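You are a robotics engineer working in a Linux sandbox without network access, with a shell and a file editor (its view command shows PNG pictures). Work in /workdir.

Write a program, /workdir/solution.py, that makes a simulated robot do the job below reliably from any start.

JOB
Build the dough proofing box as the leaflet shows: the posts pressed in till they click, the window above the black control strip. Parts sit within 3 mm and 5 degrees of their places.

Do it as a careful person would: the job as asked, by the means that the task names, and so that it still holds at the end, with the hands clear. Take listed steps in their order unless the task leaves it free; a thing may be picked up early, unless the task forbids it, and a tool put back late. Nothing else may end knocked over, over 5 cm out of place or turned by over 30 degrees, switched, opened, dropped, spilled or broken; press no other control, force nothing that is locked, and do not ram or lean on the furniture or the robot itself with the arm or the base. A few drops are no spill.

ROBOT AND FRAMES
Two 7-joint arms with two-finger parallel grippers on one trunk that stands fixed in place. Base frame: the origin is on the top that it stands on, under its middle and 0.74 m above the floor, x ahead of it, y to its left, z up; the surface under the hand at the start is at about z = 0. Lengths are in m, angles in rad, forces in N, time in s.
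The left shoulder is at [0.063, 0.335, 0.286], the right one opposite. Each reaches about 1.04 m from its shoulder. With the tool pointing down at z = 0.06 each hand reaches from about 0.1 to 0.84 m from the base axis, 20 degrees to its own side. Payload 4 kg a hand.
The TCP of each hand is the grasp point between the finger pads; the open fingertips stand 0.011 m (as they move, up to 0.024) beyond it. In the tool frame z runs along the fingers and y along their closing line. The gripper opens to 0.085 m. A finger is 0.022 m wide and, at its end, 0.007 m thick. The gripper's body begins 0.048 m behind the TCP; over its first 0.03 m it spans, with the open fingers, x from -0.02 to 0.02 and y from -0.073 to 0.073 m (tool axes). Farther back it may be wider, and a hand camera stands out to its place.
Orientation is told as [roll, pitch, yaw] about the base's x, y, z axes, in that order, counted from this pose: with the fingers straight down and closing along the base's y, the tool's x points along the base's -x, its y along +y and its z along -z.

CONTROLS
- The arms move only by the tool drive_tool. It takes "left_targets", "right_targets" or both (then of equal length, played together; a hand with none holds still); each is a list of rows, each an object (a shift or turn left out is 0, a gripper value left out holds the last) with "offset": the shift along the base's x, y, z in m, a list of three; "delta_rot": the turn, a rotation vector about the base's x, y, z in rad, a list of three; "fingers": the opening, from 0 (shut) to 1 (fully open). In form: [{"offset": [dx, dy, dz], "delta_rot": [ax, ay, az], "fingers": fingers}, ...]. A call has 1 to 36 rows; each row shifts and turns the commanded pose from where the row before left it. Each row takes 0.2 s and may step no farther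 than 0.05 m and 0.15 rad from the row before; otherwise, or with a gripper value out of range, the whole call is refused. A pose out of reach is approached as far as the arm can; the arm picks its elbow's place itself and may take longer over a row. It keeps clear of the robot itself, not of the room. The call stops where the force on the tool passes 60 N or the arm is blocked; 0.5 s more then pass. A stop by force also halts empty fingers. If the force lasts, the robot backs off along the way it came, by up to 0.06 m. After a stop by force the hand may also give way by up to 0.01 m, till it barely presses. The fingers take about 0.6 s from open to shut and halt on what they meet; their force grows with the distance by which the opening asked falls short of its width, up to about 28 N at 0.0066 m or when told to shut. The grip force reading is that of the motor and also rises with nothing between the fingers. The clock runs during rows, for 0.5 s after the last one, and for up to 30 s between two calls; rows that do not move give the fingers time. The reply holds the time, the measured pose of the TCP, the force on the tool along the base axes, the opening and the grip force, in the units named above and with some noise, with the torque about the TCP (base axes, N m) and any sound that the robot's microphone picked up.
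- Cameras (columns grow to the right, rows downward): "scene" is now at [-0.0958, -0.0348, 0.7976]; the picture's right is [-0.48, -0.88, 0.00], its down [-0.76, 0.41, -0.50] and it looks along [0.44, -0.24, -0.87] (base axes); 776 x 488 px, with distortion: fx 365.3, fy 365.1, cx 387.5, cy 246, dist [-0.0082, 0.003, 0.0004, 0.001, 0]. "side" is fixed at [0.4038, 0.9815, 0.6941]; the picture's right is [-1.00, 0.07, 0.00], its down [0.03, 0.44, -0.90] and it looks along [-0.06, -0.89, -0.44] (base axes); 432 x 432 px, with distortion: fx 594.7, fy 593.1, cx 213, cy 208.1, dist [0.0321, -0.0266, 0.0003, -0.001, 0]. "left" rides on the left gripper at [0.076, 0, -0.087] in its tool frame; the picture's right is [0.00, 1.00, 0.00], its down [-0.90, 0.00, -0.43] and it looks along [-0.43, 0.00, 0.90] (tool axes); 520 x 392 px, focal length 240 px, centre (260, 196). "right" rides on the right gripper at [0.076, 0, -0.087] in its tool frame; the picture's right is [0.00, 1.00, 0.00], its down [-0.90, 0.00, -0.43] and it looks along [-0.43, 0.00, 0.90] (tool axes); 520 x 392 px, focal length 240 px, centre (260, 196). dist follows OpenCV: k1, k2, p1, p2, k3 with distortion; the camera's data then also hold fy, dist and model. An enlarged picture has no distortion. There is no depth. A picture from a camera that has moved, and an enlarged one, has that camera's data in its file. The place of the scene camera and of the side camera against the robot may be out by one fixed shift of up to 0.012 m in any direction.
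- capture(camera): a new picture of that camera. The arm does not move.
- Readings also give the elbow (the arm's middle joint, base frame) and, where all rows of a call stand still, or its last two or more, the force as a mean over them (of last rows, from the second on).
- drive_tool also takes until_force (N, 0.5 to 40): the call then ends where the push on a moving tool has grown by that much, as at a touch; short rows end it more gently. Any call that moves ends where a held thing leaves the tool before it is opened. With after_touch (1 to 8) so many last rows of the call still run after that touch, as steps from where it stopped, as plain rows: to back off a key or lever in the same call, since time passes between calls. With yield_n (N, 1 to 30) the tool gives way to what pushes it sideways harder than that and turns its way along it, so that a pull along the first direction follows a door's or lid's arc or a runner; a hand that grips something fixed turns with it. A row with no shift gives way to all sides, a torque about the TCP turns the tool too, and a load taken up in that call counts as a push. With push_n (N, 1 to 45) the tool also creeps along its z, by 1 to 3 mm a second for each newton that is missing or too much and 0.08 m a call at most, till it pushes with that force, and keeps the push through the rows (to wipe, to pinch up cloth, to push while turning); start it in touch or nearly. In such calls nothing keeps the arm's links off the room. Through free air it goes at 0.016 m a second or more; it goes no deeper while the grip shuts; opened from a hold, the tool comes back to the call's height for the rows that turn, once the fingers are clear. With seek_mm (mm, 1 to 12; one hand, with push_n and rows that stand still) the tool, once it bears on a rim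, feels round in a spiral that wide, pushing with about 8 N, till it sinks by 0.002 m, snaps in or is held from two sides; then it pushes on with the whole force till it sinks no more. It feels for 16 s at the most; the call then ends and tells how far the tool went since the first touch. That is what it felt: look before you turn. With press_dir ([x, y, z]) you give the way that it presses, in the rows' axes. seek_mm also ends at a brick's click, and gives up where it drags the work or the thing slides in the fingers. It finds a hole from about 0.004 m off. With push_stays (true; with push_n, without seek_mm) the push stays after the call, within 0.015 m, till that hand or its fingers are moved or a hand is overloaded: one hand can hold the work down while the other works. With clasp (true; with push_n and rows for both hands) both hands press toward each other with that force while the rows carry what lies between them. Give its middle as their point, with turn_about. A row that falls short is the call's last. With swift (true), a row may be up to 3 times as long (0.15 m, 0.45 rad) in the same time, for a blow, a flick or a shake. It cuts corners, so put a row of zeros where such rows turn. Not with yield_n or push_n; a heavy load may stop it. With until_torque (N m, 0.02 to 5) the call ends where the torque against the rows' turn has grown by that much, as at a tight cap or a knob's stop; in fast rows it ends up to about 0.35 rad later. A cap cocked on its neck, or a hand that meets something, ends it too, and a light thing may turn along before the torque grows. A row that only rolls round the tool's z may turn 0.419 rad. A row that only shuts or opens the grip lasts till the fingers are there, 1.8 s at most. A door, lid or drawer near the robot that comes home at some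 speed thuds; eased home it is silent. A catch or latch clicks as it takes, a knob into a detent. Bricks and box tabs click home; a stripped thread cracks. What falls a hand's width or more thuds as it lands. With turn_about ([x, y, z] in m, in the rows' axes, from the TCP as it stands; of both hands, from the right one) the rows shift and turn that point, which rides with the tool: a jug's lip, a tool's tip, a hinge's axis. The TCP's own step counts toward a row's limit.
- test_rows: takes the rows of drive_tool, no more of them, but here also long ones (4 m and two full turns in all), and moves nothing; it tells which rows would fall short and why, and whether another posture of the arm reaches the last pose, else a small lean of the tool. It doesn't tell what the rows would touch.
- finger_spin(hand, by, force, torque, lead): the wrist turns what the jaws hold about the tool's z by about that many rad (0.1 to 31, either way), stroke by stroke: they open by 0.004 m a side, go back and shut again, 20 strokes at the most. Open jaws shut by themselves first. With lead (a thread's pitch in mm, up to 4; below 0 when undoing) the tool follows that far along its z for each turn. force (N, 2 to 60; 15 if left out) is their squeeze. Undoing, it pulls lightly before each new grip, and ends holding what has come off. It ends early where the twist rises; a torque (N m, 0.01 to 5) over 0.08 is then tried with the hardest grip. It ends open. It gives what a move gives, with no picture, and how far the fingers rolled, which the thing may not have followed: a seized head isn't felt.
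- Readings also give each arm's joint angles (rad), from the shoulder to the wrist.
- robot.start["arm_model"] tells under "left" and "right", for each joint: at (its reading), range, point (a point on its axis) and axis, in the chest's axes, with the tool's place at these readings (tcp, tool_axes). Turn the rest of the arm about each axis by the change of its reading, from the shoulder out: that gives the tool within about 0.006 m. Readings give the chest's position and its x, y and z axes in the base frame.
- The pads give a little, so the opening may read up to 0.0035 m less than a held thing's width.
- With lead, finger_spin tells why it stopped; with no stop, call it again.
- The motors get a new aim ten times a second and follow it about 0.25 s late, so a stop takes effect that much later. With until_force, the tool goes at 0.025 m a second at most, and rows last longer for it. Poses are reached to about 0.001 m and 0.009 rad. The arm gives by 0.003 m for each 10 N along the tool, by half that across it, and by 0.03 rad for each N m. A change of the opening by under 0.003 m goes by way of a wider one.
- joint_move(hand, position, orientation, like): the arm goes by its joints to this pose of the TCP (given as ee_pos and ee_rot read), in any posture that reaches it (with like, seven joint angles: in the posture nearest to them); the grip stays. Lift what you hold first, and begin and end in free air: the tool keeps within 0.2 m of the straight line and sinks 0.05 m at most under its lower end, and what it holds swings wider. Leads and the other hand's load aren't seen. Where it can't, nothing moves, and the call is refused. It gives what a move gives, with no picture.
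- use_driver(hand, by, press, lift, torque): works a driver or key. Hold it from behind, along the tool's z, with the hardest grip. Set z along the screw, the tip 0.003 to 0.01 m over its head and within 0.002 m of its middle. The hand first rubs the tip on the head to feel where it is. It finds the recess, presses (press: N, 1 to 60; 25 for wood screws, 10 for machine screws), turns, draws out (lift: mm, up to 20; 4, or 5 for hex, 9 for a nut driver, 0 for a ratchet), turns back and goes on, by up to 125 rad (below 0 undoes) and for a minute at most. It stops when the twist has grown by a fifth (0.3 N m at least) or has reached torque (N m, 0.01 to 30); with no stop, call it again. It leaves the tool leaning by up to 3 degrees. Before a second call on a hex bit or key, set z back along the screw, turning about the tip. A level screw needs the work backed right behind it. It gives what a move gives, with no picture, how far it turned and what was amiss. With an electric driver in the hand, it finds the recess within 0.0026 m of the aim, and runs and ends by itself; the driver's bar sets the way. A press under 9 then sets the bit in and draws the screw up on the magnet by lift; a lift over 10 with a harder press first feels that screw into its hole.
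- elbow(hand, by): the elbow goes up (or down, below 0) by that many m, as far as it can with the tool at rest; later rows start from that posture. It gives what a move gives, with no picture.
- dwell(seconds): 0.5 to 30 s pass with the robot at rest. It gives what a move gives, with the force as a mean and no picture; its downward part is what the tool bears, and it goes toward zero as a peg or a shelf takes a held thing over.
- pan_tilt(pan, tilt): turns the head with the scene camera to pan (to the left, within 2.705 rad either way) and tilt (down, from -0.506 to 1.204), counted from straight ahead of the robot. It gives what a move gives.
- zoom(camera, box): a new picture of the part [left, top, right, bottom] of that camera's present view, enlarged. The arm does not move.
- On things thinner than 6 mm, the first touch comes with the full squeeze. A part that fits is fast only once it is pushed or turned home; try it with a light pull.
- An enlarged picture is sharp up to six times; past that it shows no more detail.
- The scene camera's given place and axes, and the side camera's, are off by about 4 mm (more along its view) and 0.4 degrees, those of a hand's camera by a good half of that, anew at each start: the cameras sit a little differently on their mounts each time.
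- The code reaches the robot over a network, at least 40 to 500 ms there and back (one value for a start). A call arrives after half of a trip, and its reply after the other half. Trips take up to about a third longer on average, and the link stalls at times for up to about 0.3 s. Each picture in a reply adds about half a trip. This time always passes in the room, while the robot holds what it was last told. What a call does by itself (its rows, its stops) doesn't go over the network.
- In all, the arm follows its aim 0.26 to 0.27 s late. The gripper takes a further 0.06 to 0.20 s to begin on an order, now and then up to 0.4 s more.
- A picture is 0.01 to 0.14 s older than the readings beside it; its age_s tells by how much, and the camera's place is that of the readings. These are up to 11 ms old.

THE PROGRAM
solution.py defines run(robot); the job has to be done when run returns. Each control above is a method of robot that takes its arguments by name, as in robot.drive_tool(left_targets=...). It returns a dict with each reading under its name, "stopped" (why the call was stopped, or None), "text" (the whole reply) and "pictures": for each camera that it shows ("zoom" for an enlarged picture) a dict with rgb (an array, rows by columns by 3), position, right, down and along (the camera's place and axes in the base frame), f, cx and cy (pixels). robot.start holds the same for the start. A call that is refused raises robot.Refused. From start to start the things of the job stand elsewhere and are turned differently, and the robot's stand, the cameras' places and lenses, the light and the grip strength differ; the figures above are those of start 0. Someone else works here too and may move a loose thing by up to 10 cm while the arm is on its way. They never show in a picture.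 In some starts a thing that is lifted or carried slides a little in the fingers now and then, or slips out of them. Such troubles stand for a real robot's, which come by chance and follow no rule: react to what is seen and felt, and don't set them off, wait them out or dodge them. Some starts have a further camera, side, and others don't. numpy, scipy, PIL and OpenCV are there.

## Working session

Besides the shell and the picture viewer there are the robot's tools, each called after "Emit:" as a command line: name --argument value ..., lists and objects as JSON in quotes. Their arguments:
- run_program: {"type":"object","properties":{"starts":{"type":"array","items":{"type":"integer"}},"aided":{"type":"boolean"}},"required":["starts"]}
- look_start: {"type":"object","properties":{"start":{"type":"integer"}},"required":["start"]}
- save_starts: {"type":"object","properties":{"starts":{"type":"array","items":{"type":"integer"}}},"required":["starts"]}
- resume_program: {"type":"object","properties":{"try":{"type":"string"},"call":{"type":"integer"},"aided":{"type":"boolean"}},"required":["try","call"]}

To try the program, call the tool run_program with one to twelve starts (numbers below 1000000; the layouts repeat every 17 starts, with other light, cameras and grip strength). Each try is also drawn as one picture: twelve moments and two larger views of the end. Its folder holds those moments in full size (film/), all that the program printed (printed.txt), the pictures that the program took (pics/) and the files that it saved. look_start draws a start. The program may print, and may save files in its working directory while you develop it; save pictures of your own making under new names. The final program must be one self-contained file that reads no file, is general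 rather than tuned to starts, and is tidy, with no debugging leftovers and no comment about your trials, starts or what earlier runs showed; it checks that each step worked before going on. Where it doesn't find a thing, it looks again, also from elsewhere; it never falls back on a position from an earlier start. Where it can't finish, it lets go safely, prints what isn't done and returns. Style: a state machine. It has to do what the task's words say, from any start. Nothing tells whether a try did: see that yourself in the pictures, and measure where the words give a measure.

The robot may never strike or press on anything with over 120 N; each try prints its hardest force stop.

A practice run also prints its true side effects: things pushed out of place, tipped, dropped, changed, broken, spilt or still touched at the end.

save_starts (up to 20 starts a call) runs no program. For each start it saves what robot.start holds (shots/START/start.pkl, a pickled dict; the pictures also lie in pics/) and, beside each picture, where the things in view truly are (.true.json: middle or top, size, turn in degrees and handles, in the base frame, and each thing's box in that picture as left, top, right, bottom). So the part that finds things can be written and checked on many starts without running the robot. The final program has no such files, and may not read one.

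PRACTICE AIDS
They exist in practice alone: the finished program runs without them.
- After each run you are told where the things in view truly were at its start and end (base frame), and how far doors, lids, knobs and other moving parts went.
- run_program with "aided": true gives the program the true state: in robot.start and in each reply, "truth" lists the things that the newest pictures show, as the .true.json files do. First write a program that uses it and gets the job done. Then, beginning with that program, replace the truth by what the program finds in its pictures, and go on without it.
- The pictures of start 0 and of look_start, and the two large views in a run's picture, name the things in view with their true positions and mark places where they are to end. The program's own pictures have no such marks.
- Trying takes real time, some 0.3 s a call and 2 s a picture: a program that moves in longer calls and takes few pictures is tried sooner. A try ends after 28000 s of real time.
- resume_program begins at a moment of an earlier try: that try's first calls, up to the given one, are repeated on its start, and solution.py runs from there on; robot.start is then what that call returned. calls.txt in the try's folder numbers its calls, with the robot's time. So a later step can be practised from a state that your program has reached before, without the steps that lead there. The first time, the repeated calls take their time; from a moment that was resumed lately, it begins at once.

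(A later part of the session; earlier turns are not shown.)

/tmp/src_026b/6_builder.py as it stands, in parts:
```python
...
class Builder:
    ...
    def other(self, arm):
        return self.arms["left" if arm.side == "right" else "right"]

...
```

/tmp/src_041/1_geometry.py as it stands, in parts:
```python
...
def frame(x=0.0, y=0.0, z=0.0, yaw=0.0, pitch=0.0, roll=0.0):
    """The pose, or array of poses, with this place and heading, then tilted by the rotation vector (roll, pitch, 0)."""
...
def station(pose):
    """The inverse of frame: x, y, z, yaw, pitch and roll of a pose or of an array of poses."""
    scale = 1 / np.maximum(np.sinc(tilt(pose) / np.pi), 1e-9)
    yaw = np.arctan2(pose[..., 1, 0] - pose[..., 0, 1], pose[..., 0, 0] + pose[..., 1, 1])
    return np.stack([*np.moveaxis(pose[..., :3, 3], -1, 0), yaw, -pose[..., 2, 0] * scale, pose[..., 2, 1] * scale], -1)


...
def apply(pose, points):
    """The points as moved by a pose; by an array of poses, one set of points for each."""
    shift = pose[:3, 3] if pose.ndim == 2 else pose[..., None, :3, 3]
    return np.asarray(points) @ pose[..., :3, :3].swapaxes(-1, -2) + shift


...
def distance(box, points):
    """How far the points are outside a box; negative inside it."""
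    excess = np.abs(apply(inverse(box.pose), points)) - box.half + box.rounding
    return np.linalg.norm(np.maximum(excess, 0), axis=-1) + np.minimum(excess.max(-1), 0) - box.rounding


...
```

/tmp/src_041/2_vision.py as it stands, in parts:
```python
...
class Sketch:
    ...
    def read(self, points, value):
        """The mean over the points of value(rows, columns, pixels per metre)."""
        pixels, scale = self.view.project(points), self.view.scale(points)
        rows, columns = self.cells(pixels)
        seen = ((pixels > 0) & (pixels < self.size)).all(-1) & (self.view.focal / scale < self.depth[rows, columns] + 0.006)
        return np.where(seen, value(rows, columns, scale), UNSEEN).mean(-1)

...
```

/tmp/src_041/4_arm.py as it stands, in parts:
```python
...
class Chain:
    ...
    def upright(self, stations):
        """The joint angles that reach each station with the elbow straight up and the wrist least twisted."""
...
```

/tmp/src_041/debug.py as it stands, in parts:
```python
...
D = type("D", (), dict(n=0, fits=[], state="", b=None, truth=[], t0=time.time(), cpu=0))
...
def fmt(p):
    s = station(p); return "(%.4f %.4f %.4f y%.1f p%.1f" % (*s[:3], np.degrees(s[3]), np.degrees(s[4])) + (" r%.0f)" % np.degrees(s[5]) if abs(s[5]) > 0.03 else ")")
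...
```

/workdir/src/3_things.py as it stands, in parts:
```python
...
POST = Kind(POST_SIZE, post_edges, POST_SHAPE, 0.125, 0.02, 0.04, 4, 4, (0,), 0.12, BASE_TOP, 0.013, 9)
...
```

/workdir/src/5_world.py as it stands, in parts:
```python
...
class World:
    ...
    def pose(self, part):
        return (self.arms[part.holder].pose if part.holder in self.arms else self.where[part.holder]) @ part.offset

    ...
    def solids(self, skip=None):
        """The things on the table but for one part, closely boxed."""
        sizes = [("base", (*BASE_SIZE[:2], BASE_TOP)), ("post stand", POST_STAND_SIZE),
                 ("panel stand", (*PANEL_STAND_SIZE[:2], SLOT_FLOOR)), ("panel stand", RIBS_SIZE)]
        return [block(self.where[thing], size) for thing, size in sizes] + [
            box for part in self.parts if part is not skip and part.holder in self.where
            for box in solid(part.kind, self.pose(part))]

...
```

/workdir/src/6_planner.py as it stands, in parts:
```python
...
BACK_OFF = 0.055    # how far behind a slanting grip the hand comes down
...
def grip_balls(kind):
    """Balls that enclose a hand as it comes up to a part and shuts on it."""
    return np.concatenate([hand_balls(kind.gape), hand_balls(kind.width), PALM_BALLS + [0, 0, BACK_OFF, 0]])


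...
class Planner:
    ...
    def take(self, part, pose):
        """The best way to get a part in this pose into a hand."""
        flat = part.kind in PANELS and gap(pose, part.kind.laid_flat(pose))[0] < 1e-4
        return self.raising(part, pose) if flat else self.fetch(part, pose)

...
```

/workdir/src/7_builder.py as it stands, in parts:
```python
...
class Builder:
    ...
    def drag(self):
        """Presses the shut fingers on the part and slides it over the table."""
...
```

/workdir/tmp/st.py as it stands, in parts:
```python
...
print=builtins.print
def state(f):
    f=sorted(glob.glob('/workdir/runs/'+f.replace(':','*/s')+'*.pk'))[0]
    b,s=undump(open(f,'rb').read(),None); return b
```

```bash
cd /workdir && cat src/4_arm.py src/6_planner.py
```

```text
# ---------------------------------------------------------------- the robot's shape

TOOL_TO_HAND = np.diag([1.0, -1.0, -1.0])
FULL_OPENING = 0.085
CAMERA = np.array([0.0757, 0, 0.087])
MAST = [Box(frame(0.02, 0, 0.05), np.array([0.07, 0.045, 0.06])),
        Box(frame(-0.06, 0, 0.45, 0, -0.15), np.array([0.05, 0.035, 0.4]))]


def hand_boxes(pose, opening):
    """The gripper's fingers, links and palm, and its camera last."""
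    boxes = []
    for side in both(1):
        pad = side * (opening / 2 + 0.005)
        boxes.append(Box(pose @ frame(0, pad, 0.002), np.array([0.012, 0.006, 0.026])))
        boxes.append(Box(pose @ frame(0, pad + side * 0.008, 0.03), np.array([0.021, 0.012, 0.022])))
        boxes.append(Box(pose @ frame(0, side * (opening / 4 + 0.036), 0.055), np.array([0.021, 0.022, 0.028])))
    boxes.append(Box(pose @ frame(0, 0, 0.1), np.array([0.033, 0.045, 0.042])))
    boxes.append(Box(pose @ frame(0.07, 0, 0.12), np.array([0.04, 0.045, 0.05])))
    return boxes


class Chain:
    """An arm's kinematics, for many sets of joint angles at once."""

    def __init__(self, model, chest):
        self.rest = np.array(model["at"])
        self.range = np.array(model["range"])
        self.axes = unit(np.array(model["axis"]) @ chest[:3, :3].T)
        self.points = apply(chest, model["point"])
        self.hand = np.eye(4)
        self.hand[:3, :3] = Rotation.from_matrix(np.array(model["tool_axes"]).T).as_matrix() @ TOOL_TO_HAND
        self.hand[:3, 3] = model["tcp"]
        self.hand = chest @ self.hand
        self.cross = np.cross(np.eye(3), self.axes[:, None])

    def forward(self, angles):
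        """The hand's poses, and a point and the axis of each joint."""
        pose = np.tile(np.eye(4), (len(angles), 1, 1))
        points, axes = [], []
        for change, point, axis, cross in zip((angles - self.rest).T[:, :, None, None], self.points, self.axes, self.cross):
            points.append(pose[:, :3, :3] @ point + pose[:, :3, 3])
            axes.append(pose[:, :3, :3] @ axis)
            joint = np.tile(np.eye(4), (len(angles), 1, 1))
            joint[:, :3, :3] += np.sin(change) * cross + (1 - np.cos(change)) * (cross @ cross)
            joint[:, :3, 3] = point - joint[:, :3, :3] @ point
            pose = pose @ joint
        return pose @ self.hand, np.stack(points, 1), np.stack(axes, 1)

    def follow(self, angles, paths, swivel=True):
        """Follows paths of stations with the least joint motion, as the arm's own control does.

        Gives the joint angles and the joints' points along each path, and its worst miss.
        """
        targets = posed(paths)
        angles = np.broadcast_to(angles, (len(paths), 7))
        hand, points, axes = self.forward(angles)
        trail, worst = [], np.zeros(len(paths))

        def error(target):
            turn = np.cross(hand[:, :3, :3], target[:, :3, :3], axis=1).sum(2) / 2
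            return np.concatenate([target[:, :3, 3] - hand[:, :3, 3], turn], 1)

        for target in np.moveaxis(targets, 1, 0):
            for _ in range(2):
                jacobian = np.concatenate([np.cross(axes, hand[:, None, :3, 3] - points), axes], 2)
                jacobian[:, 2] *= swivel
                normal = jacobian.transpose(0, 2, 1) @ jacobian + 1e-4 * np.eye(6)
                change = (jacobian @ np.linalg.solve(normal, error(target)[..., None]))[..., 0]
                angles = np.clip(angles + np.clip(change, -0.5, 0.5), *self.range.T)
                hand, points, axes = self.forward(angles)
            worst = np.maximum(worst, np.linalg.norm(error(target) * [1, 1, 1, 0.2, 0.2, 0.2], axis=1))
            trail.append((angles, points))
        return *(np.stack(values, 1) for values in zip(*trail)), worst

    def upright(self, stations):
        """The joint angles that reach each station with the elbow straight up and the wrist least twisted."""
        azimuth = np.arctan2(*(stations[:, :2] - self.points[0, :2]).T[::-1])
        angles = np.tile([0, 0.3, 0, 1.7, 0, np.pi - 2, 0], (len(stations), 1))
        angles[:, 0] = azimuth * np.sign(self.axes[0, 2])
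        start, end = station(self.forward(angles)[0]), stations.copy()
        end[:, 3] = start[:, 3] + wrap(end[:, 3] - start[:, 3])
        return self.follow(angles, between(start, end, 12), swivel=False)[0][:, -1]

    def strain(self, angles):
        """A cost that grows as joints near their limits, or the wrist straightens, along each path."""
        low = (angles - np.maximum(self.range[:, 0], [-9, -9, -9, -9, -9, 0.15, -9])) / [0.5, 0.3, 0.5, 0.55, 0.5, 0.3, 0.5]
        high = (self.range[:, 1] - angles) / [0.5, 0.3, 0.5, 0.17, 0.5, 0.3, 0.5]
        room = np.minimum(low, high).min(1)
        return np.where(room.min(1) < 0.15, np.inf, 5 * (np.maximum(1 - room, 0) ** 2).sum(1))

    def boxes(self, angles):
        """The column, upper arm, forearm and wrist."""
        hand, points, _ = (value[0] for value in self.forward(np.array([angles])))
        ends = [points[0] * [1, 1, 0], points[1], points[3], points[5], apply(hand, [0, 0, 0.17])]
        return [rod(start, end, 0.05) for start, end in zip(ends, ends[1:])]


# Balls (x, y, z, radius) that enclose a hand, in its frame: behind the fingers, and roughly as a whole.
PALM_BALLS = np.array([(0, 0, 0.072, 0.024), (0, 0, 0.1, 0.045), (0.085, 0, 0.1, 0.03), (0, 0, 0.165, 0.047),
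                       (0.05, -0.022, 0.155, 0.028), (0.05, 0.022, 0.155, 0.028), (0, 0, 0.24, 0.048)])
HAND_BALLS = np.concatenate([grid(0, both(0.035), -0.003, 0.018), grid(0, both(0.047), 0.05, 0.028), PALM_BALLS[1:]])


def finger_length(opening):
    """How far the fingertips stand beyond the TCP."""
    return 0.024 - 0.013 * (opening / FULL_OPENING) ** 2


def hand_balls(opening):
    """Balls that closely enclose a hand whose fingers stand this far apart."""
    pad, tip = opening / 2, -finger_length(opening)
    return np.concatenate([grid(spread(0.0075, 3), both(pad + 0.0037), (tip + 0.0037, tip + 0.011), 0.0037),
                           grid(both(0.005), both(pad + 0.007), (tip + 0.02, tip + 0.032), 0.007),
                           grid(both(0.008), both(pad + 0.013), tip + 0.05, 0.013),
                           grid(0, both(pad / 2 + 0.031), 0.06, 0.022), PALM_BALLS])


ROW_STEP, ROW_TURN, MOST_ROWS = 0.044, 0.14, 36
LIFTS = (0, 0.025, 0.05, 0.09, 0.13, 0.17, 0.22)


class Trouble(Exception):
    """A step can't be carried out."""


class Dropped(Trouble):
    """The part has left the fingers."""


class Stuck(Trouble):
    """The job can't go on."""


def rows_needed(start, end):
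    """How many full rows lie between two stations."""
    change = end - start
    turn = np.abs(change[..., 3]) + np.linalg.norm(change[..., 4:], axis=-1)
    return np.maximum(np.linalg.norm(change[..., :3], axis=-1) / ROW_STEP, turn / ROW_TURN)


def between(start, end, count):
    """Evenly spaced stations after each start, up to its end."""
    return start[..., None, :] + (end - start)[..., None, :] * np.linspace(0, 1, count + 1)[1:, None]


def eased(leg, pace):
    """Stations along a leg, one a row, that speed up from its start and slow down to its end."""
    marks = np.concatenate([[0], np.cumsum(rows_needed(leg[:-1], leg[1:]))]) / pace
    count = int(np.ceil(marks[-1] + 2)) if marks[-1] > 0.6 else 1
    speed = np.minimum(np.minimum(np.arange(1, count + 1), np.arange(count, 0, -1)) / 3, 1)
    return np.column_stack([np.interp(np.cumsum(speed) / speed.sum() * marks[-1], marks, column) for column in leg.T])


class Link:
    """The robot's controls, its latest readings, and whether it has heard a part click home."""

    def __init__(self, robot):
        self.robot, self.readings, self.clicked = robot, robot.start, False

    def call(self, control, **arguments):
        try:
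            reply = getattr(self.robot, control)(**arguments)
        except self.robot.Refused as refusal:
            raise Trouble(f"{control} was refused: {refusal}") from refusal
        if "left_ee_pos" in reply:
            self.readings = reply
        self.clicked |= "snap" in str(reply.get("heard"))
        return reply


class Arm:
    """One arm: its readings, the cost of its postures and its moves. A station is (x, y, z, yaw, pitch, roll)."""

    def __init__(self, link, side):
        self.link, self.side, self.other = link, side, None
        self.outward = 1 if side == "left" else -1
        chest = np.eye(4)
        chest[:3] = np.column_stack([*link.readings["chest axes"], link.readings["chest position"]])
        self.chain = Chain(link.readings["arm_model"][side], chest)
        self.shoulder = self.chain.points[0, :2]

    def reading(self, name):
        return self.link.readings[f"{self.side}_{name}"]

    @property
    def pose(self):
        turn = Rotation.from_euler("xyz", self.reading("ee_rot")).as_rotvec()
        return rigid(self.reading("ee_pos"), turn) @ frame(yaw=np.pi)

    @property
    def angles(self):
        return np.array(self.reading("joint angles"))

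    def links(self):
        return self.chain.boxes(self.angles)

    def gripper(self):
        return hand_boxes(self.pose, self.reading("opening"))

    def body(self):
        """The arm and its hand, with the margin that the robot keeps between its arms."""
        return [padded(box, 0.017) for box in self.links() + self.gripper()[-4:]]

    def body_at(self, pose):
        """The arm and its shut hand, as they would stand at this pose."""
        return self.chain.boxes(self.chain.upright(station(pose)[None])[0]) + hand_boxes(pose, 0)[-4:]

    def clearance(self, paths, joints, boxes, balls=HAND_BALLS):
        """How close the forearm, and the balls that ride on the hand, come to the boxes along each path."""
        elbow, wrist = joints[:, :, 3:4], joints[:, :, 5:6]
        forearm = elbow + (wrist - elbow) * np.linspace(0, 1, 4)[:, None]
        centres = np.concatenate([apply(posed(paths), balls[:, :3]), forearm], 2).reshape(len(paths), -1, 3)
        radii = np.tile(np.concatenate([balls[:, 3], [0.06, 0.05, 0.05, 0.055]]), paths.shape[1])
        return np.min([(distance(box, centres) - radii).min(1) for box in boxes], 0)

    def rate(self, stations, boxes, rise=0.0, things=()):
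        """The cost of coming down on each station from that far above; infinite where the arm can't.

        Hand and forearm keep clear of the boxes, the forearm of the things too.
        """
        high = stations + [0, 0, rise, 0, 0, 0]
        paths = np.concatenate([high[:, None], between(high, stations, 4)], 1)
        angles, joints, miss = self.chain.follow(self.chain.upright(high), paths)
        room = np.minimum(self.clearance(paths, joints, boxes),
                          self.clearance(paths[:, -1:], joints[:, -1:], [TABLE_TOP, *things], HAND_BALLS[:0]))
        cost = self.chain.strain(angles) + 6 * np.maximum(1 - room / 0.04, 0) ** 2 + 0.1 * angles[:, -1, 6] ** 2
        return np.where((miss > 0.003) | (room < 0), np.inf, cost)

    def relax(self, boxes):
        """Brings an elbow that has drifted to the side back up, if the joints' way there is clear."""
        goal = self.chain.upright(station(self.pose)[None])
        hands, joints, _ = self.chain.forward(between(self.angles, goal[0], 8))
        drifted = np.abs(self.angles - goal[0])[[2, 4]].max() > 0.45 and np.isfinite(self.chain.strain(goal[None])[0])
        if drifted and self.clearance(station(hands)[None], joints[None], boxes)[0] > 0.02:
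            with contextlib.suppress(Trouble):
                self.link.call("joint_move", hand=self.side, position=self.reading("ee_pos"),
                               orientation=self.reading("ee_rot"), like=goal[0].tolist())

    def route(self, goal, fixed, loose, load, lowest):
        """Three legs to the goal: up, round the shoulder and down, clear of the fixed and over the loose boxes."""
        ends = np.array([station(self.pose), goal])
        radial = ends[:, :2] - self.shoulder
        polar = np.column_stack([np.linalg.norm(radial, axis=1), np.arctan2(radial[:, 1], radial[:, 0]), ends[:, 2:]])
        turn = wrap(goal[3] - ends[0, 3])
        hump = np.sin(np.linspace(0, np.pi, 21))
        best = (np.inf, None)
        for bulges in ((0,), (-0.24, -0.16, -0.08, 0.08, 0.16)):
            options = grid((turn, turn - np.copysign(2 * np.pi, turn)), lowest + np.array(LIFTS), bulges)
            tops = np.tile(polar, (len(options), 1, 1))
            tops[:, :, 2] = np.maximum(tops[:, :, 2], options[:, 1:2])
            tops[:, 1, 3] = ends[0, 3] + options[:, 0]
            sweep = np.concatenate([tops[:, :1], between(tops[:, 0], tops[:, 1], 20)], 1)
            radius, azimuth = sweep[..., 0] + options[:, 2:] * hump, sweep[..., 1]
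            sweep[..., :2] = self.shoulder + radius[..., None] * np.stack([np.cos(azimuth), np.sin(azimuth)], -1)
            last = sweep[:, -1].copy()
            last[:, 2] = goal[2]
            paths = np.concatenate([between(ends[0], sweep[:, 0], 4), sweep[:, 1:], between(sweep[:, -1], last, 4)], 1)
            angles, joints, miss = self.chain.follow(self.angles, paths)
            level, balls = slice(3, 24), np.vstack([HAND_BALLS, load])
            room = np.minimum(self.clearance(paths, joints, fixed),
                              self.clearance(paths[:, level], joints[:, level], fixed + loose, balls))
            penalty = 40 * np.maximum(1 - room / 0.03, 0) ** 2 + 2 * np.minimum(self.chain.strain(angles), 20)
            penalty += 8 * np.maximum(np.abs(angles[:, -1, 2]) - 0.8, 0)
            cost = np.where((miss > 0.01) | (room < -0.01), np.inf,
                            penalty + 2 * angles[:, -1, 6] ** 2 + rows_needed(paths[:, :-1], paths[:, 1:]).sum(1))
            index = np.argmin(cost)
            if cost[index] < best[0]:
                best = (cost[index], [sweep[index, :1], sweep[index, 1:], last[index, None]])
                if penalty[index] < 2:
                    break
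        if best[1] is None:
            raise Trouble(f"the {self.side} arm has no clear way")
        return best[1]

    def drive(self, legs, pace=1.0, fingers=None, **options):
        """Moves along legs of stations, counted from the measured pose. Gives why it stopped, or None."""
        poses, last = [self.pose], station(self.pose)
        for leg in legs:
            leg = np.vstack([last, leg])
            leg[:, 3] = np.unwrap(leg[:, 3])
            if rows_needed(leg[:-1], leg[1:]).sum() > 0.02 or len(legs) == 1:
                poses += list(posed(eased(leg, pace)))
                last = leg[-1]
        rows = [{"offset": (new[:3, 3] - old[:3, 3]).tolist(),
                 "delta_rot": Rotation.from_matrix(new[:3, :3] @ old[:3, :3].T).as_rotvec().tolist()}
                for old, new in zip(poses, poses[1:] + poses[-1:])]
        if fingers is not None:
            rows[0]["fingers"] = min(fingers / FULL_OPENING, 1.0)
        for first in range(0, len(rows), MOST_ROWS):
            reply = self.link.call("drive_tool", **{f"{self.side}_targets": rows[first:first + MOST_ROWS]}, **options)
< truncated lines 293-421 >
...eyes, self.arms = world, eyes, list(world.arms.values())
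        self.at_rest = {}       # each arm's boxes when it is parked
        self.parked = set()
        self.failed = []        # arms and the poses at which they have failed with this part

    def bounds(self, arm):
        """What an arm has to keep clear of while the other one is parked."""
        return self.world.room() + arm.links()[:1] + self.at_rest[arm.other.side]

    def handicap(self, arm):
        return 0.7 * (arm.side in self.parked) + 5 * (arm.side not in self.eyes.calibrated)

    def effort(self, arm, part, poses, balls, rise, bounds=None):
        """What it costs an arm to come down to each pose, with these balls clear of all but the part."""
        hands, solids = poses.reshape(-1, 4, 4), self.world.solids(part) + [self.world.unknown()]
        cost = np.full(len(hands), np.inf)
        live = np.flatnonzero((tilt(hands) < 1.75) & (room_left([TABLE_TOP], balls, hands) > -0.001))
        free = room_left(solids + [TABLE_TOP], balls, hands[live])
        live, free = live[free > -0.001], free[free > -0.001]
        if len(live):
            cost[live] = arm.rate(station(hands[live]), bounds or self.bounds(arm), rise, solids)
            cost[live] += 3 * np.maximum(1 - free / 0.003, 0)
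        for other, pose in self.failed:
            apart = np.linalg.norm((hands - pose)[:, :3] * [1.5, 1.5, 1.5, 25], axis=(1, 2))
            cost += (other is arm) * (0.5 + 3 * np.exp(-apart ** 2))
        return cost.reshape(poses.shape[:-2])

    def crowding(self, part, poses, boxes):
        """What it costs to hold a part in each pose, by how near it comes to the room, the things and these boxes."""
        room = room_left(self.world.room() + self.world.loose() + boxes, beads(solid(part.kind, np.eye(4)), 0.04), poses)
        return np.where(room < 0.015, np.inf, 100 * np.maximum(0.05 - room, 0))

    def parking(self, arm):
        """The pose of a hand out to its own side, high over the table."""
        swing, radius = grid(np.linspace(-0.2, 1.3, 7), (0.27, 0.34)).T
        azimuth = arm.outward * swing
        poses = frame(*arm.shoulder, 0.36, azimuth) @ frame(radius)
        walls = [padded(box, 0.03) for box in self.world.room()[:2]]
        return poses[np.argmin(arm.rate(station(poses), walls) - swing)]

    def vantage(self, arm, point, height, heading=None):
        """The cost and the pose of the hand that best shows a point from this height."""
        yaw, pitch = grid(np.arange(-np.pi, np.pi, np.pi / 8), (0, -0.25, -0.5)).T
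        turns = frame(yaw=yaw, pitch=pitch)[:, :3, :3]
        sight = turns @ [-0.2, 0, -1]
        eyes = point + sight * (height / sight[:, 2:])
        stations = np.column_stack([eyes - turns @ CAMERA, yaw, pitch, 0 * yaw])
        turn = np.abs(wrap(yaw - (station(arm.pose)[3] if heading is None else heading)))
        cost = arm.rate(stations, self.bounds(arm)) + turn * (0.3 if heading is None else 2) - pitch
        return cost.min(), frame(*stations[np.argmin(cost)])

    def tour(self, arm, point, height):
        """The poses, as far as the arm reaches them, from which it sees a point from five sides."""
        azimuth = np.arctan2(*(point[:2] - arm.shoulder)[::-1])
        sides = np.array([(-1.2, -1, 0), (-0.6, 0, -1), (0, 0, 0), (0.6, 0, 1), (1.2, 1, 0)]) * [1, height / 4, height / 4]
        stops = [self.vantage(arm, apply(frame(*point, azimuth), (ahead, aside, 0)), height, azimuth + turn)
                 for turn, ahead, aside in sides[::-1 if wrap(station(arm.pose)[3] - azimuth) > 0 else 1]]
        return [pose for cost, pose in stops if np.isfinite(cost)]

    def viewer(self, point, height):
        """The arm that is best placed to look at a point. One that holds a part looks itself, unless the part screens it."""
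        def cost(arm):
            held = sum(-15 if part.kind.slender else 5 for part in self.world.on(arm.side))
            return (min(self.vantage(arm, point, height)[0], 99) + self.handicap(arm) + held
                    + 8 * np.linalg.norm(arm.shoulder - point[:2]))

        return min(self.arms, key=cost)

    def seatings(self, arm, part, grips):
        """What it costs an arm to set the part on each free seat with each grip."""
        kind, seats = part.kind, self.world.where["base"] @ self.world.free_seats(part)
        return self.effort(arm, part, seats[:, None] @ grips, grip_balls(kind), min(kind.rise, 0.16) - 0.02)

    def onward(self, arm, part, grips):
        """What it costs to bring a part, held by each of the grips, to a seat: by this hand or by way of the other."""
        cost = self.seatings(arm, part, grips).min(0)
        if part.kind.slender and part.astray:
            plain, awkward = grips_on(part.kind, 1)
            taking = self.seatings(arm.other, part, plain).min(0) + awkward
            takers = part.kind.flips[:, None] @ plain[np.argsort(taking)[:4]]
            at_once = hands_apart(part.kind, grips, takers).any((1, 2))
            cost = np.minimum(cost, HAND_OVER + np.minimum(np.where(at_once, taking.min(), np.inf), 2 * HAND_OVER))
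        return cost

    def picks(self, plan, part, pose, reaches, grips, awkward):
        """For each arm, the best of these grips on a part in this pose, as a plan of the given type."""
        kind, reaches = part.kind, part.kind.flips[:, None] @ reaches
        for arm in self.arms:
            efforts = self.effort(arm, part, pose @ reaches, grip_balls(kind), kind.rise)
            live = np.isfinite(efforts).any(0)
            if live.any():
                cost, flip, index = least(efforts[:, live] + awkward[live] + self.onward(arm, part, grips[live]))
                yield plan(cost + self.handicap(arm), arm, reaches[flip, live][index], grips[live][index])

    def fetch(self, part, pose):
        """The best way to grip a part in this pose. Where a plain grip does well, no other is tried."""
        best = NO_PLAN
        for freedom, enough in enumerate((3.5, 12, 6)):
            grips, awkward = grips_on(part.kind, freedom)
            best = cheapest([best, *self.picks(Fetch, part, pose, grips, grips, awkward)])
            if best.cost < enough:
                return best
        if part.kind in PANELS and part.holder == part.name:
            return cheapest([best, *self.picks(Scoop, part, pose, *scoops_on(part.kind))])
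        return best

    def raising(self, part, pose):
        """The best way to tip up a panel that lies flat: one hand stops an edge, the other lifts the opposite one."""
        kind, shut, plans = part.kind, hand_balls(0), []
        top = frame(z=kind.grip_height)
        for (turn, width, grip), arm in itertools.product(
                [(np.pi / 2, PANEL_HEIGHT, top), (0, kind.size[0], end_on(kind) @ top)], self.arms):
            onward = self.onward(arm, part, grip[None])[0]
            for side, heading in grid((0, np.pi), (0, np.pi)):
                yaw = np.arctan2(pose[1, 0], pose[0, 0]) + turn + side - np.pi / 2
                hinge = Hinge(frame(*(pose @ kind.centre)[:2, 3], 0, yaw) @ frame(y=-width / 2), width, heading)
                lifts = raised(np.array([hinge.lifter(0, 0, 0.01), *[hinge.lifter(*step) for step in TIPPING[4::2]],
                                         hinge.catcher()]), 0.004)
                backstops = raised(hinge.backstops(), 0.004)
                stops = self.effort(arm.other, part, backstops, shut, 0.1, self.world.room() + arm.other.links()[:1])
                for index in np.argsort(stops)[:3]:
                    fingertips = np.array([backstops[index], lifts[0]])[:, :3, 3]
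                    if np.isfinite(stops[index]) and self.world.on_table(fingertips).all():
                        bounds = self.world.room() + arm.links()[:1] + arm.other.body_at(backstops[index])
                        efforts = self.effort(arm, part, lifts, shut, 0.06, bounds)
                        cost = 5 + onward + stops[index] + efforts.mean() + efforts.max()
                        plans.append(Raising(cost, arm, grip, hinge, raised(backstops[index], -0.004)))
        return cheapest(plans)

    def take(self, part, pose):
        """The best way to get a part in this pose into a hand."""
        flat = part.kind in PANELS and gap(pose, part.kind.laid_flat(pose))[0] < 1e-4
        return self.raising(part, pose) if flat else self.fetch(part, pose)

    def way_up(self, arm, part):
        """The shift that lifts a gripped part, and takes it off a wall or a column that it lies close beside."""
        sideways = 0.04 * frame(yaw=np.arange(8) * np.pi / 4)[:, :3, 0]
        shifts = np.vstack([np.zeros(3), sideways]) + [0, 0, 0.035]
        room = room_left(self.bounds(arm), beads(solid(part.kind, self.world.pose(part)), 0.02), frame(*shifts.T))
        in_stand = part.kind.slender and not part.astray
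        return shifts[0 if in_stand or room[0] > 0.015 else np.argmax(room)]

    def showing(self, arm, part):
        """Two poses of the hand that hold a panel upright in one place, with either face to the head's camera."""
        view = View(self.eyes.whole["scene"], self.eyes.mounts["scene"])
        x, y, z, turn = grid((0.28, 0.35, 0.42, 0.49), arm.shoulder[1] + spread(0.32, 9), (0.2, 0.26), spread(0.4, 3)).T
        places = frame(x, y, z, np.arctan2(y - view.eye[1], x - view.eye[0]) + turn + np.c_[both(np.pi / 2)])
        hands, corners = places @ inverse(part.offset), apply(places[0], shell(block(np.eye(4), part.kind.size), 0.06))
        off_centre = np.abs(view.project(corners) / view.centre - 1).max((1, 2))
        cost = self.effort(arm, part, hands, grip_balls(part.kind), 0.02).sum(0) + self.crowding(part, places[0], [])
        cost += np.where(off_centre < 0.85, 2 * np.abs(turn) + 3 * np.hypot(x - arm.pose[0, 3], y - arm.pose[1, 3]), np.inf)
        best = np.argsort(cost)[:30]
        for index in best:
            links = [padded(box, 0.01) for hand in hands[:, index] for box in arm.body_at(hand)[:4]]
            screened = first_hit(view.eye, corners[index] - view.eye, links + self.at_rest[arm.other.side])
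            cost[index] += 20 * np.isfinite(screened).mean()
        index = best[np.argmin(cost[best])]
        return sorted(hands[:, index], key=lambda hand: gap(hand, arm.pose)[1]) if np.isfinite(cost[index]) else []

    def slides(self, part):
        """The shifts by which a part can slide over the table without shoving anything, and the room where each ends."""
        world = self.world
        shifts = grid(spread(0.3, 25), spread(0.3, 25), 0)
        points = shell(block(world.pose(part), part.kind.size), 0.014)
        footprint = points * [1, 1, 0] + [0, 0, 0.004]
        shifts = shifts[world.on_table(footprint + shifts[:, None]).all(1)]
        boxes = world.solids(part) + world.room() + [world.unknown()] + [arm.links()[0] for arm in self.arms]
        for box in boxes:
            moving = points if distance(box, footprint).min() < -0.003 else footprint
            gaps = distance(box, moving + np.linspace(0, 1, 9)[:, None, None, None] * shifts[:, None]).min(2)
            shifts = shifts[(gaps > np.minimum(gaps[0], 0.008) - 0.0015).all(0)]
        return shifts, np.min([distance(box, footprint + shifts[:, None]).min(1) for box in boxes], 0)

    def meeting(self, part):
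        """The best way to pass a held part to the other hand."""
        kind, giver = part.kind, self.world.arms[part.holder]
        taker, plans = giver.other, []
        grips, awkward = grips_on(kind, 2)
        apart = hands_apart(kind, part.grip[None], kind.flips[:, None] @ grips)[0]
        live = np.argsort(np.where(apart.any(0), awkward, np.inf))[:150]
        costs = np.where(apart[:, live], awkward[live] + self.onward(taker, part, grips[live]), np.inf)
        x, y, z, turn, spin = grid((0.32, 0.42, 0.52), spread(0.12, 3), (0.36, 0.42), spread(0.5, 3),
                                   np.arange(12) * np.pi / 6).T
        lines = frame(x, y, z, turn, roll=-giver.outward * np.pi / 2) @ frame(yaw=spin)
        for flip, index in zip(*np.unravel_index(np.argsort(costs, axis=None)[:8], costs.shape)):
            hands = np.array([part.grip, kind.flips[flip] @ grips[live[index]]])
            poses = lines @ inverse(rod(*apply(hands[::-1], [(0, 0, 0.12)])[:, 0], 0).pose)
            cost = costs[flip, index] + 10 * z + self.crowding(part, poses, [TABLE_TOP])
            for arm, hand in zip((giver, taker), hands):
                bounds = self.world.room() + self.world.loose() + [arm.links()[0], arm.other.links()[0]]
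                cost += self.effort(arm, part, poses @ hand, grip_balls(kind), 0.03, bounds)
            plans.append(Meeting(cost.min(), taker, hands[1], grips[live[index]], poses[np.argmin(cost)] @ part.grip))
        return cheapest(plans)

    def drag(self, part):
        """The best way to slide a part that can't be taken to where it can, or else toward the open middle."""
        kind, pose = part.kind, self.world.pose(part)
        shifts, room = self.slides(part)
        length = np.linalg.norm(shifts, axis=1)
        merit = 5 * np.minimum(room, 0.07) - np.linalg.norm(((pose @ kind.centre)[:3, 3] + shifts)[:, :2] - (0.4, 0), axis=1)
        point = apply(pose @ kind.centre, {LID: (0.06, 0, -0.008), RACK: (0, SLATS[2], 0.015)}.get(kind, (0, 0, 0)))
        starts = frame(*point, *grid(np.arange(8) * np.pi / 4, spread(0.4, 3)).T) @ frame(z=finger_length(0) + 0.008)
        plans = []
        for index in distinct(np.arange(len(shifts)), merit - 0.3 * length, shifts, 0.06, 10):
            rest = self.take(part, frame(*shifts[index]) @ kind.laid_flat(pose)).cost if room[index] > 0.005 else np.inf
            if np.isinf(rest) and merit[index] > merit[np.argmin(length)] + 0.02:
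                rest = 70 - 20 * merit[index]
            for arm in self.arms if np.isfinite(rest) else ():
                ends = frame(*np.outer((0, 0.5, 1), shifts[index]).T)[:, None] @ starts
                cost, start = least(self.effort(arm, part, ends, hand_balls(0), 0.06).max(0) + 4 * tilt(starts))
                plans.append(Drag(8 + cost + rest + 10 * length[index], arm, starts[start], shifts[index]))
        return cheapest(plans)

    def clearing(self, arm, part):
        """The pose of the hand that sets its part down where the table is clear."""
        places = self.world.table_places(0.06, np.arange(4) * np.pi / 2)
        room = np.min([distance(box, places[:, :3]) for box in self.world.loose() + self.bounds(arm)], 0)
        poses = frame(*places.T) @ part.grip
        cost = self.effort(arm, part, poses, grip_balls(part.kind), 0.1) - 100 * np.minimum(room, 0.15)
        cost += self.crowding(part, frame(*places.T), [arm.links()[0]])
        if np.isinf(cost.min()):
            raise Trouble(f"there is no place to set the {part.name} down")
        return poses[np.argmin(cost + 10 * np.linalg.norm(places[:, :2] - (0.4, 0), axis=1))]
```

```bash
cd /workdir && bash tmp/lg.sh 043_start91 225 300 "measure" | head -60; echo ....; bash tmp/lg.sh 043_start91 405 414 "measure";  bash tmp/lg.sh 043_start91 480 488 "measure"; sed -n 290,330p src/4_arm.py; sed -n 1,115p src/6_planner.py; cat tmp/st.py
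```

```text
#225 t=459 CARRY post 4
INJECT post 4 28 of 32
 #226 l (0.1388 -0.0680 0.2274 y-0.6 p-0.1) F [0.7, 0.3, 0.4] T [-0.03, 0.0, 0.02] op 0.0499 
 #227 l (0.1389 -0.0680 0.2275 y-0.6 p-0.2) F [0.5, 0.3, 0.1] T [0.02, -0.01, -0.02] op 0.0 
Trouble: the post 4 has left the fingers
#227 t=468 LOST post 4
#228 t=470 LOCATE post 4
 #246 find base 0.025 0.47 (0.2329 0.0052 y179.7) TE(-0.1 5.2 0.5 y0.3)
 #246 spot (0.2371 -0.1182 0.0085 y159.8 p-88.3 r18) TE(2.0 -2.0 0.6 y11.2 tilt90) (0.2301 -0.1136 0.0275 y-86.6 p-18.8 r88) TE(-2.5 -17.3 -8.3 y-12.4 tilt90)
 #262 confirm True 0.87/954 (0.2375 -0.1167 0.0094 y171.5 p-89.8) tilt 90 TE(0.6 -0.8 0.4 y-0.5 tilt90) ['0.70', '0.05']
 plan Fetch right cost 9.11 reach(0.0201 -0.0000 0.1445 y180.0 p-45.8) grip(0.0201 -0.0000 0.1445 y180.0 p-45.8) 
#262 t=546 APPROACH post 4
 #264 r (0.3191 -0.1306 0.0325 y-8.8 p44.1) F [-0.1, 0.0, 0.4] T [-0.02, -0.04, 0.01] op 0.0407 TOUCH 
#265 t=558 LOCATE post 4
 #280 find base 0.025 0.62 (0.2309 0.0012 y179.7) TE(-2.1 1.2 0.5 y0.3)
 #280 spot (0.2370 -0.1165 0.0101 y171.0 p-89.5) TE(-0.1 -0.6 0.9 y0.0 tilt90)
 #295 confirm True 0.90/984 (0.2377 -0.1167 0.0090 y171.5 p-89.9) tilt 90 TE(1.0 -0.7 0.2 y-0.5 tilt90) ['0.70', '0.04']
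 plan Fetch left cost 10.14 reach(0.0201 -0.0000 0.1445 y180.0 p-45.8) grip(0.0201 -0.0000 0.1445 y180.0 p-45.8) 
#295 t=614 APPROACH post 4
Trouble: the left arm has no clear way
#297 t=622 RECOVER post 4
 #300 find base 0.025 0.78 (0.2329 -0.0008 y179.7) TE(-0.1 -0.8 0.5 y0.3)
#300 t=632 LOCATE post 4
....
 #409 confirm True 0.91/995 (0.2376 -0.1168 0.0090 y-8.5 p89.9) tilt 90 TE(-1.0 0.9 0.3 y-0.5 tilt90) ['0.70', '0.04']
 plan Fetch right cost 13.11 reach(-0.0201 0.1445 y0.0 p-45.8) grip(-0.0201 0.1445 y0.0 p-45.8) 
#409 t=872 APPROACH post 4
 #411 r (0.3170 -0.1307 0.0328 y-9.1 p44.0) F [0.9, -0.3, 0.3] T [0.01, 0.03, -0.01] op 0.0405 TOUCH 
#412 t=884 LOCATE post 4
 #482 confirm True 0.88/970 (0.2376 -0.1168 0.0092 y81.3 p0.2 r90) tilt 90 TE(0.8 0.8 0.3 y-0.3 tilt90) ['0.64', '0.04']
 plan Fetch right cost 14.76 reach(0.0000 0.0201 0.1445 y90.0 p45.8) grip(0.0000 0.0201 0.1445 y90.0 p45.8) 
#482 t=1028 APPROACH post 4
 #485 r (0.3181 -0.1306 0.0313 y171.2 p-44.0) F [0.3, -1.6, 0.0] T [0.03, 0.01, -0.02] op 0.0402 TOUCH 
#486 t=1045 LOCATE post 4
            rows[0]["fingers"] = min(fingers / FULL_OPENING, 1.0)
        for first in range(0, len(rows), MOST_ROWS):
            reply = self.link.call("drive_tool", **{f"{self.side}_targets": rows[first:first + MOST_ROWS]}, **options)
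            if reply["stopped"]:
                return reply["stopped"]
        return None

    def move(self, pose, **options):
        return self.drive([station(pose)], **options)

    def settle(self, pose):
        """Takes out what the play in the joints has left between the hand and this pose."""
        for _ in range(3):
            shift, turn = gap(self.pose, pose)
            if (shift < 0.0004 and turn < 0.003) or self.move(pose):
                break

    def touch(self, shift, force):
        """Moves slowly by this shift at most, till the hand meets something. Tells whether it did."""
        return bool(self.move(frame(*shift) @ self.pose, pace=0.05, until_force=force))

    def load(self):
        """The mean force and the torque on the hand at rest."""
        self.link.call("dwell", seconds=0.5)
        return np.array([self.reading("mean force"), self.reading("torque")])

    def set_fingers(self, opening):
        self.link.call("drive_tool", **{f"{self.side}_targets": [{"fingers": min(opening / FULL_OPENING, 1.0)}]})



# ---------------------------------------------------------------- planning

# Poses of the hand in the part's frame: reach as the fingers shut, grip once they hold it (and it is turned upright).
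Fetch = namedtuple("Fetch", "cost arm reach grip")
Scoop = namedtuple("Scoop", "cost arm reach grip")
Meeting = namedtuple("Meeting", "cost arm reach grip giver_pose")
Raising = namedtuple("Raising", "cost arm grip hinge backstop")
Drag = namedtuple("Drag", "cost arm start shift")
NO_PLAN = Fetch(np.inf, None, None, None)
HAND_OVER = 12      # what it costs to pass a part to the other hand
HANDS_APART = 0.012
BACK_OFF = 0.055    # how far behind a slanting grip the hand comes down
# As a flat panel is tipped up: its slope, and how far the fingers that lift it lean back.
TIPPING = np.array([(0, 0), (0.08, 0), (0.25, 0), (0.45, 0), (0.65, 0.1), (0.85, 0.2), (1, 0.3), (1.15, 0.45), (1.33, 0.72)])


def cheapest(plans):
    return min([NO_PLAN, *plans], key=lambda plan: plan.cost)


def least(costs):
    """The lowest cost and its index along each axis."""
    return costs.min(), *np.unravel_index(np.argmin(costs), costs.shape)


def end_on(kind):
    """What turns a grip on a panel's top into one on its end."""
    return kind.centre @ frame(pitch=np.pi / 2) @ frame(z=kind.size[0] / 2 - PANEL_HEIGHT)


def grips_on(kind, freedom):
    """Poses of the hand in a part's frame, and how awkward each is. Freedom 0 gives the plain ones, 2 all."""
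    yaws = np.arange(kind.headings) * 2 * np.pi / kind.headings
    if freedom == 2 and kind is POST:
        height, yaw, lean, back = grid((0.125, 0.11, 0.09, 0.065, 0.04, 0.015), yaws, spread(2.4, 19),
                                       (0, 0.008, 0.016, 0.02, 0.024, 0.028)).T
        grips = frame(0, 0, height, yaw, lean) @ frame(z=back)
        awkward = 25 * (kind.grip_height - height) + 150 * back
    else:
        offsets = (0, kind.offsets, kind.offsets + (-0.03, 0.03, -0.045, 0.045) * (kind in PANELS))[freedom]
        offset, yaw, lean = grid(offsets, yaws, (0, spread(0.45, 7), spread(0.9, 7))[freedom]).T
        grips = frame(offset, 0, kind.grip_height + 0.008 * np.abs(lean), yaw, lean)
        awkward = 40 * np.abs(offset) + 0.5 * np.abs(np.sin(yaw)) * (kind is POST)
    awkward = awkward + 4 * np.abs(lean) + 3 * np.maximum(np.sin(lean), 0)
    if freedom == 2 and kind in PANELS:
        grips, awkward = np.concatenate([grips, end_on(kind) @ grips]), np.tile(awkward, 2)
    clear = room_left(solid(kind, np.eye(4)), PALM_BALLS, grips) > 0.003
    return grips[clear], awkward[clear]


def scoops_on(kind):
    """Grips on a panel that begin askew, with one finger slipped under its edge: reaches, grips and awkwardness."""
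    depth, roll, offset, yaw, lean = grid((0.015, 0.021, 0.028), (*both(0.3), *both(0.55), *both(0.8), *both(1)),
                                          spread(0.048, 7), (0, np.pi), spread(0.8, 7)).T
    grips = frame(offset, 0, -depth, yaw, lean) @ frame(z=finger_length(0))
    reaches = frame(z=PANEL_HEIGHT, roll=roll) @ frame(y=-0.011 * np.sign(roll)) @ grips
    awkward = 1 + 40 * np.abs(offset) + 6 * np.abs(lean) + 6 * roll ** 4 + 0.1 / (depth - 0.008)
    clear = room_left(solid(kind, np.eye(4)), hand_balls(kind.gape), reaches) > 0.001
    edges = np.array([np.eye(4), end_on(kind)])[:, None]
    reaches, grips = ((edges @ poses[clear]).reshape(-1, 4, 4) for poses in (reaches, raised(grips, PANEL_HEIGHT)))
    return reaches, grips, np.tile(awkward[clear], 2)


def grip_balls(kind):
    """Balls that enclose a hand as it comes up to a part and shuts on it."""
    return np.concatenate([hand_balls(kind.gape), hand_balls(kind.width), PALM_BALLS + [0, 0, BACK_OFF, 0]])


def hands_apart(kind, grips, others):
    """Whether a second hand has room, at each of the other grips, beside one at each of the first."""
    balls = hand_balls(kind.width), hand_balls(kind.gape)
    return np.array([ball_gap(*balls, inverse(grip) @ others) > HANDS_APART for grip in grips])


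def fingertip(point, lean, heading):
    """The pose of a shut hand, its wrist leaning toward y, whose fingertips have their edge toward -y at the point."""
    return rigid(point, (-lean, 0, 0)) @ frame(0, 0.006, finger_length(0), heading)


class Hinge(namedtuple("Hinge", "pose width heading")):
    """The edge that a flat panel is tipped up about: its frame has y toward the edge that is lifted."""

    def lifter(self, slope, lean, beyond=0.0):
        """The pose of the hand whose shut fingers press on the lifted edge."""
        return self.pose @ fingertip(apply(frame(roll=slope), (0, self.width + beyond, 0.0005)), lean, self.heading)

    def catcher(self):
        """The pose of the hand that grips the lifted edge."""
        return self.pose @ frame(roll=1.2) @ frame(y=self.width - 0.0085, roll=-np.pi / 2) @ frame(yaw=self.heading)

    def backstops(self):
        """Poses of the hand whose shut fingers keep the panel from sliding."""
        return np.array([self.pose @ frame(0, -0.014, 0, turn) @ fingertip((0, 0, 0), -lean, heading)
                         for turn, lean, heading in grid(spread(0.6, 3), (0.5, 0.65, 0.8), (0, np.pi))])


class Planner:
    """Weighs the ways to do a step by what they ask of the arms. A way that is shut costs infinity."""

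    def __init__(self, world, eyes):
        self.world, self.eyes, self.arms = world, eyes, list(world.arms.values())
        self.at_rest = {}       # each arm's boxes when it is parked
        self.parked = set()
        self.failed = []        # arms and the poses at which they have failed with this part

    def bounds(self, arm):
        """What an arm has to keep clear of while the other one is parked."""
        return self.world.room() + arm.links()[:1] + self.at_rest[arm.other.side]

    def handicap(self, arm):
        return 0.7 * (arm.side in self.parked) + 5 * (arm.side not in self.eyes.calibrated)

    def effort(self, arm, part, poses, balls, rise, bounds=None):
"""load a dumped state offline"""
import sys,glob,os
os.chdir('/tmp')
exec(''.join(open(f).read() for f in sorted(glob.glob('/workdir/src/[1-9]_*.py'))+['/workdir/src/debug.py']))
print=builtins.print
def state(f):
    f=sorted(glob.glob('/workdir/runs/'+f.replace(':','*/s')+'*.pk'))[0]
    b,s=undump(open(f,'rb').read(),None); return b
```

```bash
cd /workdir && ls runs/043_start91/*.pk | tr '\n' ' '; cat > tmp/e9.py <<'E'
exec(open('/workdir/tmp/st.py').read())
b=state('043_start91:295_choose'); D.b=b
w,p=b.world,b.planner; part=b.part
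import time
t=time.time(); plan=p.take(part,w.pose(part)); print(plan.cost,plan.arm.side,fmt(w.pose(part)@plan.reach),time.time()-t)
arm=plan.arm; goal=w.pose(part)@plan.reach@frame(z=BACK_OFF)
print('arm now',fmt(arm.pose),arm.angles,'other',fmt(arm.other.pose), p.parked)
print('upright',arm.chain.upright(station(goal)[None]))
t=time.time(); d=p.drag(part); print('drag',d.cost,d.arm and d.arm.side,getattr(d,'shift',None),time.time()-t)
b=state('043_start91:262_choose'); D.b=b
w,p=b.world,b.planner; part=b.part
plan=p.take(part,w.pose(part)); H=w.pose(part)@plan.reach
balls=grip_balls(POST)
for box in w.solids(part):
    dd=distance(box,apply(H,balls[:,:3]))-balls[:,3]
    if dd.min()<0.02: print(box.pose[:3,3],box.half,'%.4f'%dd.min(),balls[dd.argmin()])
d=p.drag(part); print('drag',d.cost,d.arm and d.arm.side,getattr(d,'shift',None))
E
python3 tmp/e9.py; ls runs/043_start91/film | head -20
```

```text
runs/043_start91/s040_choose.pk runs/043_start91/s052_carry.pk runs/043_start91/s064_choose.pk runs/043_start91/s078_carry.pk runs/043_start91/s080_lost.pk runs/043_start91/s081_locate.pk runs/043_start91/s113_choose.pk runs/043_start91/s125_carry.pk runs/043_start91/s138_choose.pk runs/043_start91/s150_carry.pk runs/043_start91/s163_choose.pk runs/043_start91/s176_carry.pk runs/043_start91/s189_choose.pk runs/043_start91/s201_carry.pk runs/043_start91/s215_choose.pk runs/043_start91/s225_carry.pk runs/043_start91/s227_lost.pk runs/043_start91/s228_locate.pk runs/043_start91/s262_choose.pk runs/043_start91/s265_locate.pk runs/043_start91/s295_choose.pk runs/043_start91/s297_recover.pk runs/043_start91/s300_locate.pk runs/043_start91/s333_choose.pk runs/043_start91/s335_recover.pk runs/043_start91/s338_locate.pk runs/043_start91/s371_choose.pk runs/043_start91/s373_recover.pk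 runs/043_start91/s376_locate.pk runs/043_start91/s409_choose.pk runs/043_start91/s412_locate.pk runs/043_start91/s442_choose.pk runs/043_start91/s444_recover.pk runs/043_start91/s447_locate.pk runs/043_start91/s482_choose.pk runs/043_start91/s486_locate.pk runs/043_start91/s517_choose.pk runs/043_start91/s518_recover.pk runs/043_start91/s521_locate.pk runs/043_start91/s553_choose.pk runs/043_start91/s554_recover.pk runs/043_start91/s557_locate.pk runs/043_start91/s589_choose.pk 10.140429577465174 left (0.3138 -0.1281 0.0299 y-8.6 p44.2) 0.6338396072387695
arm now (0.1519 0.6588 0.3582 y74.4 p0.6) [-1.335  0.079 -0.033  1.613  0.     1.461  0.003] other (0.1780 -0.1780 0.2632 y-22.1 p-0.4) {'left'}
upright [[ 0.7749  1.3282  0.      0.551  -0.4447  1.8972 -0.629 ]]
drag 17.54048953382385 left [-0.075  0.     0.   ] 6.35752272605896
[0.2339 0.0002 0.017 ] [0.1121 0.0871 0.017 ] 0.0033 [0.008  0.033  0.0289 0.013 ]
[ 0.3286 -0.0702  0.0815] [0.0098 0.0098 0.0675] 0.0045 [0.    0.041 0.06  0.022]
drag 17.54047197603137 left [-0.075  0.     0.   ]
00_0s.png
01_38s.png
02_92s.png
03_136s.png
04_198s.png
05_285s.png
06_447s.png
07_628s.png
08_776s.png
09_908s.png
10_1120s.png
11_1273s.png
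```

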